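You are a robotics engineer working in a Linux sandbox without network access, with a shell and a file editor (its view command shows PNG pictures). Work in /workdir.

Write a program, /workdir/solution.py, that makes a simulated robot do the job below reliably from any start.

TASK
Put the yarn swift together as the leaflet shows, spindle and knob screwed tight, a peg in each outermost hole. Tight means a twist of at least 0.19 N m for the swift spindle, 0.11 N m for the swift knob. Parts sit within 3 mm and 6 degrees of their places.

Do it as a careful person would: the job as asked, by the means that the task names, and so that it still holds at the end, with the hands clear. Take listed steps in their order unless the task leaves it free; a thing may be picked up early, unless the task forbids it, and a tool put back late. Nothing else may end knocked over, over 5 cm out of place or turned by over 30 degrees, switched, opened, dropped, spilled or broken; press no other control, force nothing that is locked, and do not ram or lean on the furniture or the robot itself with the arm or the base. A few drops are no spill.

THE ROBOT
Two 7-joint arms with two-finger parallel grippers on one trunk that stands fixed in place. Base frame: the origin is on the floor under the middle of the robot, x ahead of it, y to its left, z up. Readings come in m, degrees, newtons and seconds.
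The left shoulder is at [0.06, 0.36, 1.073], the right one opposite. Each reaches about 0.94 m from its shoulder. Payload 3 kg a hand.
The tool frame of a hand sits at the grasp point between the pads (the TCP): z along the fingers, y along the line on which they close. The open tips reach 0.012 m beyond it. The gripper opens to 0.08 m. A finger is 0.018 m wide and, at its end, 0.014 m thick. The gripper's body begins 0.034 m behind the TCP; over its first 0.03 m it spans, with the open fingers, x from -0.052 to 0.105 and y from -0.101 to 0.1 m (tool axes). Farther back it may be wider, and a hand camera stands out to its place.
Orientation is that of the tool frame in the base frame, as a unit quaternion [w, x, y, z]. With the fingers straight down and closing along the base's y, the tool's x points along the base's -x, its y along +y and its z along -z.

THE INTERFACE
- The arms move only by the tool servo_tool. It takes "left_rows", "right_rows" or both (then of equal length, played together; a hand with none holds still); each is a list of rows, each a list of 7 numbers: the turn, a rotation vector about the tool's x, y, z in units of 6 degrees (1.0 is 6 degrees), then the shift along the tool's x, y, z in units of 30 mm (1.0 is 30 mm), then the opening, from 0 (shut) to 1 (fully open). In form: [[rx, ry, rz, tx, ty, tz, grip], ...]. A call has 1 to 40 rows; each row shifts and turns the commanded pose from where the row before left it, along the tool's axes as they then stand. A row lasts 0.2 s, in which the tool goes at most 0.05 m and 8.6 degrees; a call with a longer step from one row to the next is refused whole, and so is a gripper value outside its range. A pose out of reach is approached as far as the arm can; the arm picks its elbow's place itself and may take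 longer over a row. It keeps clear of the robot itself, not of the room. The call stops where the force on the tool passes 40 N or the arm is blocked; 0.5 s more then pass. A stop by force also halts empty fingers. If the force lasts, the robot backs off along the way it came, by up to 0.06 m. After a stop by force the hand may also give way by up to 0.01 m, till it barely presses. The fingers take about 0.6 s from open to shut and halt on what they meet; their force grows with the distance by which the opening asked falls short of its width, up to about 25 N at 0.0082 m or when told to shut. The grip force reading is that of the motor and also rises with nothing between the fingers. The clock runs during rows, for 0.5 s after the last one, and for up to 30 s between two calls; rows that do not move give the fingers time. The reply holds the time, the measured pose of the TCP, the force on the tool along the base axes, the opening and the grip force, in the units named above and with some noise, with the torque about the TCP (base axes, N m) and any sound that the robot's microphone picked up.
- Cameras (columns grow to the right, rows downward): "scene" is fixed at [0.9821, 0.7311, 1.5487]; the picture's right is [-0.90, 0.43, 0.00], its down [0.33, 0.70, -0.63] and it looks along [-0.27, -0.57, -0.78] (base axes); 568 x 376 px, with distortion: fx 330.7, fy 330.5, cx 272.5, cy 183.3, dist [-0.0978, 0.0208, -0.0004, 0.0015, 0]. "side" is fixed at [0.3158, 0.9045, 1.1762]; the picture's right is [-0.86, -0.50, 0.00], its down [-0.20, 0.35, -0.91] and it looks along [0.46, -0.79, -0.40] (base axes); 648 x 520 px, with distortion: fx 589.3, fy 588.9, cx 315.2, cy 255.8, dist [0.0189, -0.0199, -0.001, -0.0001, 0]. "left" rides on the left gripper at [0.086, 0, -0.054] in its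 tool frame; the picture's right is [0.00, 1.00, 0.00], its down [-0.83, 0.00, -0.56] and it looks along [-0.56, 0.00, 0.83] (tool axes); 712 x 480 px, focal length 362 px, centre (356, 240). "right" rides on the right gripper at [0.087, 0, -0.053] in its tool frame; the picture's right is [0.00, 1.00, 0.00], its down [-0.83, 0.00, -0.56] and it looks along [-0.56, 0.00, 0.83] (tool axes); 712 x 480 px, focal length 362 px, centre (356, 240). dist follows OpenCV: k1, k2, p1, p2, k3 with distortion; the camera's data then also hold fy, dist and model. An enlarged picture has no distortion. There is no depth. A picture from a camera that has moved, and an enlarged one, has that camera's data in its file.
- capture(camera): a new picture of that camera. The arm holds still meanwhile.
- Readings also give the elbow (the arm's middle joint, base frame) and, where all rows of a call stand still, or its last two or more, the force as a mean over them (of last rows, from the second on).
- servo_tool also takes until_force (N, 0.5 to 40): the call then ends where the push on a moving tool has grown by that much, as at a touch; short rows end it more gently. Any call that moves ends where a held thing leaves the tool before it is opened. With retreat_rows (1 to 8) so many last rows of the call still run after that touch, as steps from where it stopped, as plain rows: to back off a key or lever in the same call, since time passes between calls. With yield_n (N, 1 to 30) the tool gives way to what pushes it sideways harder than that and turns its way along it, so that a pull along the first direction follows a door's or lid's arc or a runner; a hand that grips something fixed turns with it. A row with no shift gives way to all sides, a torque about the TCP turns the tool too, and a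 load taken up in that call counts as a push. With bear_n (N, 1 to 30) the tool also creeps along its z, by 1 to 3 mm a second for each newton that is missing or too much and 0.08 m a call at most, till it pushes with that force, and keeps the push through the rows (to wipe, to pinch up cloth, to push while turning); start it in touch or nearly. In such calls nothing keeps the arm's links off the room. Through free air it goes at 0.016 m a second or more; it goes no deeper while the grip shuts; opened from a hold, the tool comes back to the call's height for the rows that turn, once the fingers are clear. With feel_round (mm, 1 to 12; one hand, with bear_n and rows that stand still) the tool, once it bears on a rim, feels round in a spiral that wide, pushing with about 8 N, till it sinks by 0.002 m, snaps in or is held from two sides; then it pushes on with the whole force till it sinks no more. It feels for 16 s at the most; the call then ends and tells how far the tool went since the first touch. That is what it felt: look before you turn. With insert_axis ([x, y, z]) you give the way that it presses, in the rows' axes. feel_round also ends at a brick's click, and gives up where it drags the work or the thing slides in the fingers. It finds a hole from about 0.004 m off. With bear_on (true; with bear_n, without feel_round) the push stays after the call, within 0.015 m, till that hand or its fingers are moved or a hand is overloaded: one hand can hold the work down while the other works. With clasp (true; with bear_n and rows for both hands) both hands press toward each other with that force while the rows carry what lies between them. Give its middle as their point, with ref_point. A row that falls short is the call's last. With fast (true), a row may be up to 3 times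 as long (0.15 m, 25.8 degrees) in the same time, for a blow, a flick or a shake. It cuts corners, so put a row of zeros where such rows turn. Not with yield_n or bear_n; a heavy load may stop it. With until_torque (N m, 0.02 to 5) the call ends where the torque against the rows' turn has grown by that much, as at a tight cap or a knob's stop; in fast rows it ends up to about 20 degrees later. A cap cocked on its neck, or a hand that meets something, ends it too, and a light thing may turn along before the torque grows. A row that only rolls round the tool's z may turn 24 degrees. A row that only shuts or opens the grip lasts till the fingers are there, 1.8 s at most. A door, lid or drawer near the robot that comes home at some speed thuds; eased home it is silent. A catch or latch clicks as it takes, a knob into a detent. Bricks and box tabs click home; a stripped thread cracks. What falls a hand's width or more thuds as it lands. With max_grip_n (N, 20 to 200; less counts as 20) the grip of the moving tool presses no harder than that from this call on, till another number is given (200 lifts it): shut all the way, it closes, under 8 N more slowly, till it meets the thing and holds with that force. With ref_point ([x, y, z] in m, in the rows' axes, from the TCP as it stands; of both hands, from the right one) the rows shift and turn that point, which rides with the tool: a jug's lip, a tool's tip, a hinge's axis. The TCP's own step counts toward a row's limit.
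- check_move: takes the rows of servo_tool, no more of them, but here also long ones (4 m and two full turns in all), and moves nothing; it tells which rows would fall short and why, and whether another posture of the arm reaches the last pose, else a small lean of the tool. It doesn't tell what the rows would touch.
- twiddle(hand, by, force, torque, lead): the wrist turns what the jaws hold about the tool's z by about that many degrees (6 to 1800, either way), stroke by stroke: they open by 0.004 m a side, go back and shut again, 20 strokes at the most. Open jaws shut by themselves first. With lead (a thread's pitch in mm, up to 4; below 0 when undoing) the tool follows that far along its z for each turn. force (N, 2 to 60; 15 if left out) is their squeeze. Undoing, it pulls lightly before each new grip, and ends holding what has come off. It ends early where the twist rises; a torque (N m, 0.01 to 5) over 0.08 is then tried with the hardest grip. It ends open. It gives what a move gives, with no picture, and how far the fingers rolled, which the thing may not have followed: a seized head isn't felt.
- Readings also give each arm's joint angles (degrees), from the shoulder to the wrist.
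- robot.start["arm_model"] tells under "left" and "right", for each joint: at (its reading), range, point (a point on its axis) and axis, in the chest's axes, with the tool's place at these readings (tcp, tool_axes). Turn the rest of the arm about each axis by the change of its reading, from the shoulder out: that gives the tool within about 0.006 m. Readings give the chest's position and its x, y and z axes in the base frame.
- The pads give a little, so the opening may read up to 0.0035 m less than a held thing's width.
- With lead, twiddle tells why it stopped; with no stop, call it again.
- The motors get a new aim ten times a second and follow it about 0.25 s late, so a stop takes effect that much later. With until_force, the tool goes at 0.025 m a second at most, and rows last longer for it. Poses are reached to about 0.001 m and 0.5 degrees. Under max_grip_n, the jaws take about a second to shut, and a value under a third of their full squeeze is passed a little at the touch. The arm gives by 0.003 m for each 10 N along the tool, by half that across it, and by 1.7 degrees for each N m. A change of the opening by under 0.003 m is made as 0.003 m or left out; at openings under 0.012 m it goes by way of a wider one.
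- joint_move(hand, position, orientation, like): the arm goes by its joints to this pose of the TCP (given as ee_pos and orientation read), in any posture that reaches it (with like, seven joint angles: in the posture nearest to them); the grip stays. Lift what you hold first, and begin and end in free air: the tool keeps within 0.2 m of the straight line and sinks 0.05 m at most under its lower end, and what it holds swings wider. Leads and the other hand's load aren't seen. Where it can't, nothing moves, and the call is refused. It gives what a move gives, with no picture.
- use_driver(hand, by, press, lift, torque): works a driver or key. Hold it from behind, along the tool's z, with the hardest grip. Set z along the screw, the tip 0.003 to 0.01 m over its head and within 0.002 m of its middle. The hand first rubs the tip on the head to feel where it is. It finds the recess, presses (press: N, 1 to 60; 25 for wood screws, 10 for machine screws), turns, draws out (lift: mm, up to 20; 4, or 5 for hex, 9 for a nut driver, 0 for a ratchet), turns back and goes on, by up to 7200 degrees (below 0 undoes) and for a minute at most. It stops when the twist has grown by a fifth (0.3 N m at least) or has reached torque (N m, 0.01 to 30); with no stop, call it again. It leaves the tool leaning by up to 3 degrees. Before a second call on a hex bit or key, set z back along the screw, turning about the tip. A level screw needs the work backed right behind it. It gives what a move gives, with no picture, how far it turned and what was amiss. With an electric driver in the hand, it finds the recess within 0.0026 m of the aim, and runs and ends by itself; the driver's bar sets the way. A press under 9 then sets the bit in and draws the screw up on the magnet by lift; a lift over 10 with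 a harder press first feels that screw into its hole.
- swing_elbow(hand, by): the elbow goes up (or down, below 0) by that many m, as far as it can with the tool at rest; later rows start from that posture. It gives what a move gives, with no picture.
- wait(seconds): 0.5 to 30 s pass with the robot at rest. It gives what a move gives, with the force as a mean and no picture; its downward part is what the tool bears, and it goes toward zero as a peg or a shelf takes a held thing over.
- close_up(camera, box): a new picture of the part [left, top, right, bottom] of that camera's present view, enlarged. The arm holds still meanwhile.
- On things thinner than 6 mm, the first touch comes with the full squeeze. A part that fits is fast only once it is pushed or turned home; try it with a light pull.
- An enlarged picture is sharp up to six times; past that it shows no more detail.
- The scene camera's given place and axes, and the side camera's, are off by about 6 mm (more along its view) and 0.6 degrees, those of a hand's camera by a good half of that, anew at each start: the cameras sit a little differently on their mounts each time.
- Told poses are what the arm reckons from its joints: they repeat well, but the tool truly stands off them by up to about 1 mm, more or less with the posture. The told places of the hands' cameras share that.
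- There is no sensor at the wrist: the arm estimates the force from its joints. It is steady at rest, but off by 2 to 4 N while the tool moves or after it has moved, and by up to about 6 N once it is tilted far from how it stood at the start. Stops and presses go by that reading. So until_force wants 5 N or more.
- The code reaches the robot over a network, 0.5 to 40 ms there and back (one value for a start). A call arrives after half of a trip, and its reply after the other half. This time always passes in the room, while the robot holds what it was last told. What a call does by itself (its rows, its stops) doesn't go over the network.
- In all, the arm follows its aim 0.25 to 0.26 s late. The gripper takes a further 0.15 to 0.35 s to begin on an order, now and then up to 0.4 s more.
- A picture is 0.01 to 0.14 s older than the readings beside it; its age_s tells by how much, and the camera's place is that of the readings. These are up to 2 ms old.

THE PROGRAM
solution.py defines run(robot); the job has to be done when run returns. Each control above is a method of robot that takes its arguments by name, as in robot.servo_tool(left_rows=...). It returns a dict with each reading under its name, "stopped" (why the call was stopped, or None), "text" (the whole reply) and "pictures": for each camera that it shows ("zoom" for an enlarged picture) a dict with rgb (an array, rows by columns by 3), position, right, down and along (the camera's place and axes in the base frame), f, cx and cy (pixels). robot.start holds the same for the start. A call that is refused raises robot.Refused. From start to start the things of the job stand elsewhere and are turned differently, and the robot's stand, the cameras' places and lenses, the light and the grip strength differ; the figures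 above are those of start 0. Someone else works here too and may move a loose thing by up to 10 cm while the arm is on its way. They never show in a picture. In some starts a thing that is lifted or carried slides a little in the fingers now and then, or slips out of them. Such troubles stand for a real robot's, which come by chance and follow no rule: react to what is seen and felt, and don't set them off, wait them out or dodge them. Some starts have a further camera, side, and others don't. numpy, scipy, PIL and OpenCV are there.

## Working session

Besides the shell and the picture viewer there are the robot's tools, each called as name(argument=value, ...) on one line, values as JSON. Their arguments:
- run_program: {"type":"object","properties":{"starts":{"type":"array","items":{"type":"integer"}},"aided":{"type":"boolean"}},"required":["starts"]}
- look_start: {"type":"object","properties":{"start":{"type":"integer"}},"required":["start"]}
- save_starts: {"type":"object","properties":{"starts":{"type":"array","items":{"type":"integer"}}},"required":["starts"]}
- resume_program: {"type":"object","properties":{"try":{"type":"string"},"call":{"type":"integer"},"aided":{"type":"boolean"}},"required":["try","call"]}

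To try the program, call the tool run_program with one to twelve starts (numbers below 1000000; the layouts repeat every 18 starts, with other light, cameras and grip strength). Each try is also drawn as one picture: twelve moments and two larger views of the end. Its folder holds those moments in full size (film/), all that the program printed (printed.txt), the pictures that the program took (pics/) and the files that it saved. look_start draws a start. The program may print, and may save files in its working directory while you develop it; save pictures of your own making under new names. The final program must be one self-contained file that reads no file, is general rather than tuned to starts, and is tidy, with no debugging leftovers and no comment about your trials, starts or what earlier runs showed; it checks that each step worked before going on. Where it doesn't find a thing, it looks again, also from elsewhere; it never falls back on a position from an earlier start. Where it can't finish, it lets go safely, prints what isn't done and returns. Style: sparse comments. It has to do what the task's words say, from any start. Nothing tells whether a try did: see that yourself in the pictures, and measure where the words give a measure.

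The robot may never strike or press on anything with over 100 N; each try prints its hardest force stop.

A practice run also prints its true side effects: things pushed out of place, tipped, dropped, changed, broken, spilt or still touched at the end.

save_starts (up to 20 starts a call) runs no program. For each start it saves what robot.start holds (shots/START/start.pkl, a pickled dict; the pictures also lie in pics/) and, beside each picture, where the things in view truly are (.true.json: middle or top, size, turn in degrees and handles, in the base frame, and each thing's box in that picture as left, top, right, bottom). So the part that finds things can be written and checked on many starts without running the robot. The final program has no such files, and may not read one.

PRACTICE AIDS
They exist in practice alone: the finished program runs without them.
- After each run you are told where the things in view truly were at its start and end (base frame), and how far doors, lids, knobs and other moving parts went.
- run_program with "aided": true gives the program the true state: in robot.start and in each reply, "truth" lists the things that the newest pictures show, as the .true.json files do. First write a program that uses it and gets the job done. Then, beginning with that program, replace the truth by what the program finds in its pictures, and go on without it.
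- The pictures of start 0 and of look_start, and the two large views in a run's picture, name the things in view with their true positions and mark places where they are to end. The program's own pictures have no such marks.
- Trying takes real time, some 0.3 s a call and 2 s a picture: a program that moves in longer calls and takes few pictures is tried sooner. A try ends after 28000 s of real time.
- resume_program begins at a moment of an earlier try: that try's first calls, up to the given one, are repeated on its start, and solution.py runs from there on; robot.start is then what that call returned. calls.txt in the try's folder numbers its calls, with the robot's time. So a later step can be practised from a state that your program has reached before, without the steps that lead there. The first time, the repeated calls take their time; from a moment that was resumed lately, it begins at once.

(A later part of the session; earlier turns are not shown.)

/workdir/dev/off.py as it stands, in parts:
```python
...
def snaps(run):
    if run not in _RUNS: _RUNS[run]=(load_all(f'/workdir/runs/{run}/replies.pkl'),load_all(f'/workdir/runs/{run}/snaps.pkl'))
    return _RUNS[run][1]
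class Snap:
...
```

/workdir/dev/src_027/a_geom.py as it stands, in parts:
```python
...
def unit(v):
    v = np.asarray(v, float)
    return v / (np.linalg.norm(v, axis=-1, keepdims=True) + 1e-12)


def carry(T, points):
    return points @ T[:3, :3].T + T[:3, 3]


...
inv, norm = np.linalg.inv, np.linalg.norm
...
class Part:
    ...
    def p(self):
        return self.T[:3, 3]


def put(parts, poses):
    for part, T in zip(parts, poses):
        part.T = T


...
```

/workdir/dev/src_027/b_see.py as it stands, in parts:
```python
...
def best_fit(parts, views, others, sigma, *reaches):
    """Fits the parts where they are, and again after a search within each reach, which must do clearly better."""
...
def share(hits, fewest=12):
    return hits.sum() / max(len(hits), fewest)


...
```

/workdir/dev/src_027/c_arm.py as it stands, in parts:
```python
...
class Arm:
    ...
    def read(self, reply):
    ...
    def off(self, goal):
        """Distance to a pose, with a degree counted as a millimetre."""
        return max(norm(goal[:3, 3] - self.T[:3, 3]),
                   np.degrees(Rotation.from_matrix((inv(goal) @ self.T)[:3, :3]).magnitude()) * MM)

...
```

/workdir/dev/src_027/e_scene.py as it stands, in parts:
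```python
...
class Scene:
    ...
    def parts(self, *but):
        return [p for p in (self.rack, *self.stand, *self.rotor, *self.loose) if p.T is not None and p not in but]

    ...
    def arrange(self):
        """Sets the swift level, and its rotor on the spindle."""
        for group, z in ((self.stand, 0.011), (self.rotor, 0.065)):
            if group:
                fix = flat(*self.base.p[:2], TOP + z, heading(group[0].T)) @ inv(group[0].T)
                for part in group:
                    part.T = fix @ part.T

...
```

```bash
cd /workdir; cat dev/wrap.py dev/ed.py dev/tr2.sh dev/off.py dev/t29.py dev/t28.py; ls runs | tail -20
```

```text
# ======== development wrapper ========
import time as _time, pickle as _pickle, traceback as _tb, sys as _sys
np.set_printoptions(precision=1, suppress=True, linewidth=200)
_F = open('trace.txt', 'w')
def _log(*a): print(*a, file=_F, flush=True)
_NAMES = {'cross foot': 'foot', 'swift spindle': 'spindle', 'spacer ring': 'ring', 'swift knob': 'knob', 'swift base': 'base', 'yarn peg': 'peg'}
class Logged:
    def __init__(s, robot):
        s.r, s.start, s.Refused, s.n, s.t, s.truth, s.npic = robot, robot.start, robot.Refused, 0, 0, [], 0
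        s.rec = open('replies.pkl', 'wb'); _pickle.dump(robot.start, s.rec)
    def __getattr__(s, name):
        def call(**kw):
            r = getattr(s.r, name)(**kw); s.n += 1
            if r.get('truth'): s.truth = r['truth']
            slim = dict(r); slim['pictures'] = {k: {**p, 'rgb': cv2.imencode('.png', np.asarray(p['rgb'], np.uint8))[1]} for k, p in (r.get('pictures') or {}).items()}
            _pickle.dump((name, kw, slim), s.rec); s.rec.flush()
            o = f'   {s.n} {name[:7]}'; s.npic += len(slim['pictures'])
            for side in ('left', 'right'):
                if (side + '_rows' in kw or kw.get('hand') == side) and side + '_ee_pos' in r:
                    s.t = r['t']
                    o += f" {side[0].upper()}{len(kw.get(side + '_rows', []))} p{np.round(np.array(r[side + '_ee_pos']) * 1000, 1).tolist()} F{r[side + '_wrist_force']} M{r[side + '_moment']} w{r[side + '_grip_width'] * 1000:.1f}/{r[side + '_finger_force']} q{[round(v) for v in r[side + '_joint angles']]} t{r['t']}"
            o += ' ' + ' '.join(f'{k}={v}' for k, v in kw.items() if not k.endswith('_rows'))
            tail = [l for l in r['text'].split('\n') if not l.startswith(('t:', 'left_', 'right_', 'chest')) and 'stops so far' not in l and 'joints allow' not in l]
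            if name not in ('capture', 'close_up'): o += ' | ' + ' | '.join(tail)
            else: o += f' pic#{s.npic}'
            _log(o.replace(', ', ','))
            return r
        return call
_R = None
def _err(part):
    if part is None or part.T is None: return 'none'
    c = [np.array(t['centre']) for t in _R.truth if _NAMES.get(t['name'], t['name']) == part.kind]
    o = f'{part.kind}{part.p * 1000} h{heading(part.T):.1f} l{lean(part.T):.1f}'
    return o + (f' err{(part.p - min(c, key=lambda q: norm(q - part.p))) * 1000}' if c else '')
def _show(v):
    if isinstance(v, Part): return _err(v)
    if isinstance(v, Arm): return v.side + (f'<{_err(v.load)}>' if v.load else '')
    if isinstance(v, Move): return f"{v.arm.side} c{v.cost:.1f} grip{v.grip.T[:3, 3] * 1000} t{v.grip.tilt} roll{v.arm.angles(v.pick)[0]:.0f} seat={v.seat}"
    if isinstance(v, (float, np.floating)): return f'{v:.4g}'
    if isinstance(v, tuple): return '(' + ' '.join(map(_show, v)) + ')'
    if isinstance(v, Scene): return _err(v.base) + (f' spin{v.spin():.1f}' if v.base.T is not None else '')
    if isinstance(v, (str, int, bool)): return str(v)
    return ''
def _trace(owner, name, enter=False, extra=None):
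    f = getattr(owner, name) if owner else globals()[name]
    def g(*a, **k):
        t0 = _time.process_time()
        if enter: _log(f'>> {name} [{_R.n} t{_R.t}]', *map(_show, a))
        try: r = f(*a, **k)
        except Trouble as e:
            _log(f'!! {name}: {e}'); raise
        if not enter: _log(f'== {name}', *map(_show, a), '->', _show(r), extra(*a) if extra else '', f'cpu{_time.process_time() - t0:.1f}')
        return r
    if owner: setattr(owner, name, g)
    else: globals()[name] = g
for _n in ('survey', 'step', 'fetch', 'lay_down', 'put_back', 'hand_over', 'mate', 'screw', 'tighten', 'turn_rotor', 'finish', 'let_go', 'park'):
    if hasattr(Job, _n): _trace(Job, _n, True)
for _n in ('route', 'gauge', 'hindrance', 'twist_on'): _trace(Job, _n)
for _n in ('refit', 'find'): _trace(Scene, _n)
_trace(Scene, 'refit_load', extra=lambda s, a, v: f'held{(a.held @ a.grasp.T)[:3, 3] * 1000}{Rotation.from_matrix((a.held @ a.grasp.T)[:3, :3]).as_rotvec(degrees=True)}')
_trace(None, 'calibrate')
def _in_survey():
    f = _sys._getframe(1)
    while f:
        if f.f_code.co_name in ('find_bar', 'find_small', 'find'): return True
        f = f.f_back
    return False
_locate = locate
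def locate(part, views, others, reach=6):
    r = _locate(part, views, others, reach)
    if not _in_survey(): _log('== locate', _err(part), f'{r:.2f}')
    return r
_S = open('snaps.pkl', 'wb'); _J = []
_vinit = View.__init__
def _vi(s, picture, arm):
    _vinit(s, picture, arm); s.no = _R.n
View.__init__ = _vi
_jinit = Job.__init__
def _ji(s, robot):
    _J.append(s); _jinit(s, robot)
Job.__init__ = _ji
def _snap(name, views, part=None, arm=None):
    sc = _J[0].scene; allp = [sc.board, sc.rack, *sc.stand, *sc.rotor, *sc.loose]
    _pickle.dump(dict(name=name, n=_R.n, truth=_R.truth, views=[(v.no, v.arm.side, v.arm.lens, v.arm.white, v.arm.mount, v.opening, v.fix) for v in views],
        parts=[(p.kind, p.T) for p in allp], ns=len(sc.stand), nr=len(sc.rotor), part=allp.index(part) if part in allp else None,
        arm=arm and (arm.side, arm.T, arm.held, arm.grasp and dict(arm.grasp.__dict__))), _S); _S.flush()
def _snapper(owner, name, pick):
    f = getattr(owner, name) if owner else globals()[name]
    def g(*a, **k):
        if not _in_survey(): _snap(name, *pick(*a))
        return f(*a, **k)
    if owner: setattr(owner, name, g)
    else: globals()[name] = g
_snapper(Scene, 'refit_load', lambda s, a, v, *r: (v, a.load, a))
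_snapper(Scene, 'refit', lambda s, v, *r: (v,))
_snapper(Scene, 'take_in', lambda s, v, *r: (v,))
_snapper(None, 'locate', lambda p, v, *r: (v, p))
_run = run
def run(robot):
    global _R
    _R = Logged(robot); t0 = _time.time()
    try: _run(_R)
    except Exception:
        _log(_tb.format_exc()); print(_tb.format_exc()[-900:])
    print(f'calls {_R.n} pics {_R.npic} sim {_R.t} real {_time.time() - t0:.0f} cpu {_time.process_time():.0f}')
def sub(p,*pairs):
    p='/workdir/dev/src/'+p; s=open(p).read()
    for a,b in pairs:
        assert s.count(a)==1,(p,a[:80],s.count(a))
        s=s.replace(a,b)
    open(p,'w').write(s)
def between(p,a,b=None):
    s=open('/workdir/dev/src/'+p).read(); i=s.index(a); return s[i:s.index(b,i)] if b else s[i:]
# like tr.sh but drops locate lines inside surveys
sh /workdir/dev/tr.sh "$@" | awk '/^>> survey/{s=1} /^>> (step|finish|let_go)/{s=0} !(s && /^== locate/)'
import glob,json,pickle,sys,os
for f in sorted(glob.glob('/workdir/dev/src/[a-y]_*.py')): exec(compile(open(f).read(),f,'exec'))
np.set_printoptions(precision=3,suppress=True,linewidth=170)
NAMES={'cross foot':'foot','swift spindle':'spindle','spacer ring':'ring','lower arm':'lower arm','upper arm':'upper arm','swift knob':'knob','swift base':'base','yarn peg':'peg','swift board':'board'}
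class FakeArm:
    def __init__(s,side): s.side=side; s.lens=np.eye(4); s.mount=MOUNT[side]; s.white=np.ones(3); s.T=np.eye(4); s.opening=0.08
def mount(pic,tool): return inv(tool)@pose(np.column_stack([pic[k] for k in('right','down','along')]),pic['position'])
def tool_of(r,side):
    q=r[side+'_orientation']; return pose(Rotation.from_quat([*q[1:],q[0]]).as_matrix(),r[side+'_ee_pos'])
_s=pickle.load(open('/workdir/shots/0/start.pkl','rb'))
MOUNT={k:mount(_s['pictures'][k],tool_of(_s,k)) for k in('left','right')}
def load_view(path,arm,opening=0.08):
    pic=json.load(open(path[:-4]+'.json')); pic['rgb']=cv2.imread(path)[...,::-1]
    arm.T=pose(np.column_stack([pic[k] for k in('right','down','along')]),pic['position'])@inv(MOUNT[arm.side]); arm.opening=opening
    return View(pic,arm)
def true_parts(s):
    T={}
    for f in glob.glob(f'/workdir/shots/{s%18}/pics/*.true.json'):
        for t in json.load(open(f))['things']:
            if t['name'] in NAMES: T[(t['name'],tuple(t['centre']))]=t
    out=[]
    for (n,c),t in sorted(T.items()):
        k=NAMES[n]
        if k=='board': continue
        if k=='base': out+=[Part('board',flat(c[0],c[1],TOP)),Part('rack',flat(c[0],c[1]-0.33,TOP))]
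        out.append(Part(k,flat(*c,t['yaw']))); out[-1].true=t
    return out
def draw(view,parts,others=(),scale=1,colour=(0,255,0)):
    im=np.ascontiguousarray(np.clip(view.rgb[...,::-1],0,255).astype(np.uint8)); im=cv2.resize(im,None,fx=scale,fy=scale,interpolation=cv2.INTER_CUBIC)
    for p in parts:
        if p.T is None: continue
        P,n=view.edges([p],list(parts)+list(others))
        if not len(P): continue
        gap,st=view.offsets(P,n,2)
        for (u,v),g,s_ in zip((view.project(P)[0]+0.5)*scale-0.5,gap,st):
            cv2.circle(im,(int(u*16),int(v*16)),12,colour if abs(g)<1.3 and s_>0.4 else (255,0,255),-1,cv2.LINE_AA,4)
    return im

def load_all(path):
    out=[]; f=open(path,'rb')
    while True:
        try: out.append(pickle.load(f))
        except EOFError: return out
_RUNS={}
def snaps(run):
    if run not in _RUNS: _RUNS[run]=(load_all(f'/workdir/runs/{run}/replies.pkl'),load_all(f'/workdir/runs/{run}/snaps.pkl'))
    return _RUNS[run][1]
class Snap:
    def __init__(s,run,d):
        s.d=d; s.n=d['n']; s.name=d['name']; arms={k:FakeArm(k) for k in('left','right')}; s.views=[]
        for no,side,lens,white,mnt,opening,fix in d['views']:
            a=arms[side]; a.lens,a.white,a.mount,a.opening=lens,white,mnt,opening
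            pic=dict(list(_RUNS[run][0][no][2]['pictures'].values())[0]); pic['rgb']=cv2.imdecode(pic['rgb'],1)
            s.views.append(View(pic,a)); s.views[-1].fix=fix
        s.scene=sc=Scene(tuple(arms.values())); P=[Part(k,T) for k,T in d['parts']]
        sc.board,sc.rack,sc.base=P[:3]; sc.stand=P[2:2+d['ns']]; sc.rotor=P[2+d['ns']:2+d['ns']+d['nr']]; sc.loose=P[2+d['ns']+d['nr']:]
        s.part=P[d['part']] if d['part'] is not None else None
        if d['arm']:
            side,T,held,g=d['arm']; s.arm=a=arms[side]; a.T,a.held,a.load=T,held,s.part; a.grasp=Grip(1,0,0,0); a.grasp.__dict__.update(g)
    def err(s,part):
        c=[np.array(t['centre']) for t in s.d['truth'] if NAMES.get(t['name'],t['name'])==part.kind]
        return (part.p-min(c,key=lambda q:norm(q-part.p)))*1000 if c else np.full(3,np.nan)
def snap(run,n,name): return Snap(run,[d for d in snaps(run) if d['n']==n and d['name']==name][0])
exec(open('/workdir/dev/off.py').read())
# RUN:call:gauge|load  -> overlays
class FA: pass
ims=[]
for a in sys.argv[1:]:
    run,n,name=a.split(':')[:3]; which=a.split(':')[3] if a.count(':')>2 else '01'
    if name=='gauge':
        s=snap(run,int(n),'refit'); J=FA(); J.scene=s.scene; arm=FA(); arm.look=lambda *d:s.views
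        part=min([p for p in s.scene.loose if p.T is not None and p.kind==s.scene.loose[0].kind],key=lambda p:s.scene.misfit(p)[0])
        try: print(a,np.array(Job.gauge(J,arm,part,10 if part.kind in THREAD else 3))*[1000,1000,1],heading(part.T),s.err(part),s.err(s.scene.base))
        except Trouble as e: print(e)
        ps=[part]+s.scene.stand+s.scene.rotor
    else:
        s=snap(run,int(n),'refit_load'); print(a,s.scene.refit_load(s.arm,s.views),s.scene.refit(s.views),s.err(s.part),s.err(s.scene.base)); s.part.T=s.views[0].tool@s.arm.held; ps=[s.part]+s.scene.stand+s.scene.rotor
    ims+=[draw(v,ps,s.scene.parts(),1) for k,v in enumerate(s.views) if str(k) in which]
while len(ims)%2: ims.append(ims[0]*0)
cv2.imwrite('view/s.png',np.vstack([np.hstack([i[:470,:700] for i in ims[k:k+2]]) for k in range(0,len(ims),2)]))
exec(open('/workdir/dev/off.py').read())
import re
run=sys.argv[1]; a,b=int(sys.argv[2]),int(sys.argv[3]); R=load_all(f'/workdir/runs/{run}/replies.pkl')
n=0; base=None
for l in open(f'/workdir/runs/{run}/trace.txt'):
    m=re.match(r'   (\d+) ',l)
    if m: n=int(m[1])
    if not a<=n<=b: continue
    if l.startswith('== refit '): base=re.search(r' h(\S+)',l)[1]
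    if l.startswith('== twist_on'):
        r=R[n][2]; side='left' if 'left_rows' in R[n][1] else 'right'; r0=R[n-1][2]
        print(n,'T',l.split('->')[1].split()[0],'Mz',r0[side+'_moment'][2],r[side+'_moment'][2],'F',r0[side+'_wrist_force'],r[side+'_wrist_force'],'w%.1f'%(r[side+'_grip_width']*1000),end=' ')
    if l.startswith('== gauge'):
        t={x['name']:x for x in R[n-1][2]['truth']}; k='swift knob' if 'knob' in l else 'swift spindle'
        bb=t.get('swift base',{}).get('yaw') or t['cross foot']['yaw']-90
        print('G',re.search(r' h(\S+)',l)[1],'base',base,'| true',t[k]['yaw'] if k in t else None,bb, t['cross foot']['centre'][:2] if 'cross foot' in t else '')
020_start9
021_start2
022_start16
023_start12
023_start15
023_start6
024_start0
024_start16
024_start7
025_start0
025_start11
025_start16
025_start7
026_start2
027_start0
027_start11
027_start12
027_start16
027_start2
027_start7
```

```bash
cd /workdir; for r in 027_start0 027_start2 027_start12 027_start16 027_start11 027_start7; do echo "=== $r"; cat runs/$r/printed.txt | head -20; done; cat dev/tr.sh
```

```text
=== 027_start0
Trying again: the upper arm slipped out of the fingers.
Trying again: the peg is not down in its place.
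calls 865 pics 194 sim 1227.9 real 3413 cpu 118
=== 027_start2
Trying again: the spindle does not go down its thread.
Trying again: the knob does not go down its thread.
Trying again: the peg is not down in its place.
Trying again: the peg is not down in its place.
Traceback (most recent call last):
  File "solution.py", line 1712, in run
    try: _run(_R)
         ~~~~^^^^
  File "solution.py", line 1598, in run
    job.finish()
    ~~~~~~~~~~^^
  File "solution.py", line 1659, in g
    try: r = f(*a, **k)
             ~^^^^^^^^^
  File "solution.py", line 1565, in finish
    views = self.survey()
  File "solution.py", line 1719, in _survey
    if _nt[0]>5: raise RuntimeError('stop: too many troubles')
                 ^^^^^^^^^^^^^^^^^^^^^^^^^^^^^^^^^^^^^^^^^^^^^
RuntimeError: stop: too many troubles
=== 027_start12
Trying again: the foot is not down in its place.
Trying again: the spindle does not go down its thread.
Trying again: the knob has not stayed on the swift.
calls 957 pics 212 sim 1293.6 real 3780 cpu 139
=== 027_start16
Trying again: the knob does not go down its thread.
calls 870 pics 195 sim 1185.0 real 3569 cpu 123
=== 027_start11
Trying again: the knob does not go down its thread.
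Trying again: the peg slipped out of the fingers.
Trying again: there is no way to take the peg.
Trying again: there is no way to take the peg.
Trying again: there is no way to take the peg.
Traceback (most recent call last):
  File "solution.py", line 1712, in run
    try: _run(_R)
         ~~~~^^^^
  File "solution.py", line 1593, in run
    job.survey()
    ~~~~~~~~~~^^
  File "solution.py", line 1719, in _survey
    if _nt[0]>5: raise RuntimeError('stop: too many troubles')
                 ^^^^^^^^^^^^^^^^^^^^^^^^^^^^^^^^^^^^^^^^^^^^^
RuntimeError: stop: too many troubles

calls 833 pics 189 sim 1191.9 real 3618 cpu 128
=== 027_start7
Trying again: the foot is not down in its place.
Trying again: the knob is not where it was.
Trying again: the knob is not where it was.
Trying again: the knob is not where it was.
Trying again: the knob is not where it was.
Traceback (most recent call last):
  File "solution.py", line 1712, in run
    try: _run(_R)
         ~~~~^^^^
  File "solution.py", line 1593, in run
    job.survey()
    ~~~~~~~~~~^^
  File "solution.py", line 1719, in _survey
    if _nt[0]>5: raise RuntimeError('stop: too many troubles')
                 ^^^^^^^^^^^^^^^^^^^^^^^^^^^^^^^^^^^^^^^^^^^^^
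RuntimeError: stop: too many troubles

calls 454 pics 107 sim 675.0 real 2143 cpu 64
# usage: tr.sh RUN [from-call] [to-call] [v]
awk -v a=${2:-0} -v b=${3:-99999} -v v=${4:-0} '/^   [0-9]+ /{n=$1} n>=a && n<=b { if ($0 ~ /^   [0-9]+ /) { if (v || $0 ~ /stopped|went|crack|thud|click/) print } else print }' /workdir/runs/$1/trace.txt | grep -v "^== find\|^== calibrate\|^== hindrance" | sed -E 's/ +/ /g; s/\[ /[/g; s/^== (refit_load|misfit) base\[[^]]*\] h[^ ]* l[^ ]* (err\[[^]]*\] )?spin[^ ]*/== \1/; s/ cpu[0-9.]*//; s/servo_t //; s/stopped in row ([0-9]+) \((left|right) hand\): the force on the tool changed by as much as was asked.*/FORCE@\1/' | cut -c1-${W:-170}
```

```bash
cd /workdir; for r in 027_start0 027_start2; do echo "=== $r"; grep -n -E '^== gauge.*peg|^!!' runs/$r/trace.txt | cut -c1-220; done; echo; grep -n -E '^!!' runs/027_start12/trace.txt | cut -c1-200
```

```text
=== 027_start0
550:!! fetch: the upper arm slipped out of the fingers
551:!! step: the upper arm slipped out of the fingers
941:== gauge  right peg[725.5  14.6 835.3] h3.6 l0.1 err[ 0.5 -0.4  0.3] -> (0.001433 -0.003027 0.982)  cpu1.1
942:!! step: the peg is not down in its place
1018:== gauge  right peg[620.  214.7 836.4] h52.6 l0.5 err[ 1.  -0.3  0.4] -> (0.001891 -0.001871 1.009)  cpu1.2
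1078:== gauge  right peg[619.9 218.2 835.3] h51.4 l0.2 err[0.9 0.2 0.3] -> (0.001698 -0.001015 1.039)  cpu1.1
1139:== gauge  right peg[622.  222.4 835.4] h49.6 l0.1 err[ 1.  -0.6  0.4] -> (0.001211 -0.0005873 0.4179)  cpu1.3
=== 027_start2
189:!! screw: the spindle does not go down its thread
190:!! step: the spindle does not go down its thread
899:!! screw: the knob does not go down its thread
900:!! step: the knob does not go down its thread
1049:== gauge  right peg[711.8  14.4 835.1] h7.8 l0.2 err[-0.2  0.4  0.1] -> (0.0009764 -0.001484 0.5248)  cpu1.2
1092:== gauge  right peg[590.2 203.6 835.4] h57.4 l0.1 err[-0.8 -0.4  0.4] -> (0.001774 -0.003488 0.9869)  cpu1.2
1093:!! step: the peg is not down in its place
1185:== gauge  right peg[591.6 213.8 834.6] h53.9 l0.3 err[-1.4 -0.2 -0.4] -> (0.001673 -0.003347 0.9158)  cpu1.1
1186:!! step: the peg is not down in its place
1279:== gauge  right peg[594.1 220.1 833.8] h51.3 l0.9 err[-0.9  0.1 -0.2] -> (0.002005 -0.002184 1.156)  cpu1.2

97:!! step: the foot is not down in its place
485:!! screw: the spindle does not go down its thread
486:!! step: the spindle does not go down its thread
1002:!! gauge: the knob has not stayed on the swift
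1003:!! screw: the knob has not stayed on the swift
1004:!! step: the knob has not stayed on the swift
```

```bash
cd /workdir; cat > dev/t31.py <<'E'
exec(open('/workdir/dev/off.py').read())
# rotor fits in the peg phase with other priors: error of the nearest outer hole
SIG=[(1.5,1.5,1.5,0.7,0.7,3),(1.5,1.5,0.5,0.15,0.15,3),(1.5,1.5,0.2,0.05,0.05,3)]
E=[[] for _ in SIG]
for run in sys.argv[1:]:
    for d in snaps(run):
        if d['name']=='refit' and d['nr']>=2 and d['ns']==5:
            s=Snap(run,d); sc=s.scene
            t=[x for x in d['truth'] if x['name'] in('lower arm','upper arm')]
            if not t: continue
            holes=np.array([np.array(x['centre'])+k*0.16*np.array([np.cos(np.radians(x['yaw'])),np.sin(np.radians(x['yaw'])),0])+[0,0,0.009] for x in t for k in(-1,1)])
            tool=s.views[0].tool[:3,3]; h=holes[np.argmin(norm(holes-tool,axis=1))]
            if norm(h[:2]-tool[:2])>0.03: continue
            o=f'{run} {s.n} z{tool[2]:.3f}'
            sc.arrange(); first=[p.T for p in sc.rotor]
            for k,sig in enumerate(SIG):
                put(sc.rotor,first)
                hits=best_fit(sc.rotor,s.views,sc.parts(),sig,(1.5,1.5,0,0,0,10))
                mine=np.array([carry(b.T,np.array([x,0,0.009])) for b in sc.rotor[:2] for x in(-0.16,0.16)])
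                e=(mine[np.argmin(norm(mine-h,axis=1))]-h)*1000; r=unit(np.r_[(h-np.array(t[0]['centre']))[:2],0])
                e=np.array([e@r,e@np.cross(Z,r),e[2]]); E[k].append(e); o+=f' | {np.round(e,1)} {share(hits):.2f}'
            print(o)
for k,sig in enumerate(SIG): print(sig,np.mean(E[k],0),np.std(E[k],0),np.abs(E[k]).max(0))
E
python3 dev/t31.py 027_start0 027_start2 027_start16 027_start12 | tail -50
```

```text
027_start2 737 z0.878 | [-0.6 -2.1  1.3] 0.78 | [-0.7 -1.7  0.5] 0.81 | [-0.7 -1.5  0.1] 0.76
027_start2 743 z0.856 | [-0.7  0.5  0.6] 0.79 | [-0.7  0.6  0.5] 0.81 | [-0.7  0.8  0.2] 0.78
027_start2 748 z0.910 | [ 0.2 -0.5  2. ] 0.78 | [-0.2  0.1  0.5] 0.78 | [-0.3  0.3  0.2] 0.78
027_start2 760 z0.892 | [1.3 2.  2. ] 0.77 | [1.1 1.6 1.3] 0.78 | [1.  1.3 0.5] 0.74
027_start2 765 z0.879 | [1.3 1.8 1.8] 0.76 | [1.1 1.5 1.1] 0.78 | [1.1 1.2 0.6] 0.74
027_start2 771 z0.857 | [1.5 0.1 1.9] 0.75 | [ 1.3 -0.3  1.1] 0.75 | [ 1.2 -0.7  0.4] 0.70
027_start2 776 z0.911 | [2.  1.2 3.4] 0.79 | [1.2 0.2 1. ] 0.78 | [ 1.1 -0.1  0.4] 0.78
027_start2 822 z0.892 | [1.4 1.2 2.3] 0.79 | [1.1 0.5 1.3] 0.73 | [ 0.9 -0.1  0.4] 0.70
027_start2 827 z0.877 | [1.2 0.  1.1] 0.76 | [ 1.1 -0.1  1. ] 0.75 | [ 1.  -0.5  0.5] 0.70
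027_start2 833 z0.855 | [1.  0.6 0.4] 0.79 | [1.  0.6 0.5] 0.78 | [1.  0.4 0.2] 0.75
027_start2 838 z0.910 | [2.1 2.5 2.7] 0.80 | [1.6 1.9 1.5] 0.82 | [1.1 1.2 0.2] 0.67
027_start2 885 z0.892 | [1.1 3.  1. ] 0.77 | [1.  2.7 0.6] 0.78 | [0.8 2.3 0.1] 0.71
027_start2 890 z0.877 | [0.8 2.7 0.6] 0.79 | [0.7 2.5 0.4] 0.78 | [0.6 2.1 0. ] 0.77
027_start2 896 z0.855 | [1.1 1.5 0. ] 0.82 | [1.1 1.7 0.2] 0.83 | [1.1 1.6 0.2] 0.83
027_start2 901 z0.910 | [1.5 1.7 1. ] 0.85 | [1.3 1.5 0.8] 0.85 | [1.1 1.1 0.2] 0.83
027_start16 704 z0.893 | [0.1 0.5 0.7] 0.83 | [0.1 0.6 0.5] 0.81 | [0.  0.6 0.3] 0.79
027_start16 709 z0.877 | [0.1 0.5 0.7] 0.83 | [0.1 0.5 0.6] 0.82 | [0.1 0.5 0.5] 0.80
027_start16 715 z0.854 | [-0.1  0.7  0. ] 0.84 | [-0.1  0.7  0. ] 0.82 | [-0.1  0.5  0.2] 0.79
027_start16 720 z0.909 | [0.1 0.6 0.6] 0.87 | [0.1 0.6 0.5] 0.87 | [0.  0.7 0.4] 0.82
027_start16 733 z0.893 | [ 0.4  0.5 -0.2] 0.83 | [ 0.4  0.5 -0.2] 0.83 | [0.5 0.6 0. ] 0.82
027_start16 738 z0.879 | [ 0.6  0.4 -0.5] 0.82 | [ 0.6  0.5 -0.4] 0.82 | [0.7 0.7 0. ] 0.80
027_start16 746 z0.857 | [ 0.6  0.3 -0.5] 0.79 | [ 0.6  0.4 -0.4] 0.80 | [ 0.6  0.7 -0. ] 0.78
027_start16 751 z0.912 | [1.6 1.3 1.7] 0.84 | [1.5 1.1 1.3] 0.84 | [0.9 0.6 0.2] 0.82
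027_start16 778 z0.893 | [0.6 0.5 2. ] 0.83 | [0.5 0.  1.2] 0.78 | [ 0.3 -0.5  0.4] 0.75
027_start16 783 z0.879 | [0.6 0.1 1. ] 0.79 | [ 0.6 -0.3  0.6] 0.80 | [ 0.5 -0.6  0.2] 0.77
027_start16 791 z0.856 | [0.5 0.7 0.6] 0.81 | [0.4 0.5 0.3] 0.81 | [0.4 0.3 0.2] 0.79
027_start16 796 z0.912 | [1.1 1.8 2.6] 0.83 | [0.7 1.2 1.5] 0.86 | [0.3 0.5 0.1] 0.78
027_start16 822 z0.894 | [0.4 0.6 0.9] 0.81 | [0.3 0.4 0.7] 0.83 | [0.2 0.1 0.4] 0.82
027_start16 827 z0.880 | [0.3 0.3 0.7] 0.85 | [0.2 0.1 0.5] 0.84 | [ 0.2 -0.1  0.3] 0.83
027_start16 833 z0.858 | [0.5 1.1 0.4] 0.83 | [0.5 1.  0.3] 0.83 | [0.5 0.9 0.3] 0.83
027_start16 838 z0.914 | [0.6 1.5 0.9] 0.82 | [0.5 1.4 0.6] 0.82 | [0.4 1.1 0.2] 0.81
027_start12 776 z0.895 | [ 0.1 -2.4  0.7] 0.76 | [ 0.  -2.3  0.4] 0.76 | [ 0.  -2.1  0.1] 0.71
027_start12 781 z0.875 | [ 0.1 -2.3  0.5] 0.79 | [ 0.1 -2.2  0.4] 0.78 | [ 0.1 -2.   0.1] 0.73
027_start12 788 z0.854 | [-0.1 -2.1  0. ] 0.77 | [-0.1 -2.   0. ] 0.79 | [-0.1 -1.9 -0.2] 0.73
027_start12 793 z0.908 | [ 0.7 -2.9  1.9] 0.80 | [ 0.4 -2.5  0.8] 0.78 | [ 0.2 -2.2  0.1] 0.76
027_start12 805 z0.894 | [0.7 0.8 1.6] 0.82 | [0.6 0.5 1.2] 0.83 | [0.6 0.2 0.6] 0.75
027_start12 810 z0.878 | [0.7 0.6 1.2] 0.83 | [0.7 0.5 1. ] 0.83 | [0.7 0.2 0.6] 0.76
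027_start12 818 z0.857 | [ 0.4 -0.5  1. ] 0.82 | [ 0.4 -0.6  0.8] 0.83 | [ 0.3 -1.   0.4] 0.75
027_start12 823 z0.912 | [0.7 0.2 1.5] 0.83 | [ 0.6 -0.1  0.9] 0.82 | [ 0.5 -0.5  0. ] 0.79
027_start12 850 z0.893 | [ 0.6 -0.7  0.9] 0.85 | [ 0.6 -0.7  0.8] 0.83 | [ 0.5 -0.9  0.7] 0.80
027_start12 855 z0.879 | [ 0.5 -0.4  0.7] 0.84 | [ 0.5 -0.4  0.7] 0.83 | [ 0.5 -0.5  0.5] 0.81
027_start12 863 z0.858 | [0.1 0.8 0.8] 0.83 | [0.1 0.8 0.7] 0.82 | [0.  0.6 0.5] 0.80
027_start12 868 z0.912 | [0.2 0.8 0.8] 0.83 | [0.2 0.7 0.6] 0.82 | [0.2 0.7 0.6] 0.78
027_start12 896 z0.892 | [ 0.3 -1.4  0.8] 0.82 | [ 0.3 -1.4  0.7] 0.78 | [ 0.3 -1.5  0.6] 0.78
027_start12 901 z0.876 | [ 0.5 -1.1  0.8] 0.81 | [ 0.5 -1.1  0.8] 0.79 | [ 0.5 -1.2  0.6] 0.80
027_start12 907 z0.855 | [ 0.5 -0.8  0.9] 0.81 | [ 0.5 -0.9  0.8] 0.81 | [ 0.4 -1.2  0.6] 0.79
027_start12 912 z0.910 | [ 0.5 -0.8  0.3] 0.75 | [ 0.5 -0.8  0.2] 0.75 | [ 0.6 -0.8  0.4] 0.74
(1.5, 1.5, 1.5, 0.7, 0.7, 3) [0.396 0.265 1.213] [0.691 1.251 0.839] [2.079 2.999 3.358]
(1.5, 1.5, 0.5, 0.15, 0.15, 3) [0.292 0.19  0.822] [0.631 1.085 0.527] [1.581 2.659 2.151]
(1.5, 1.5, 0.2, 0.05, 0.05, 3) [0.232 0.008 0.416] [0.61  0.978 0.323] [1.242 2.267 1.237]
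```

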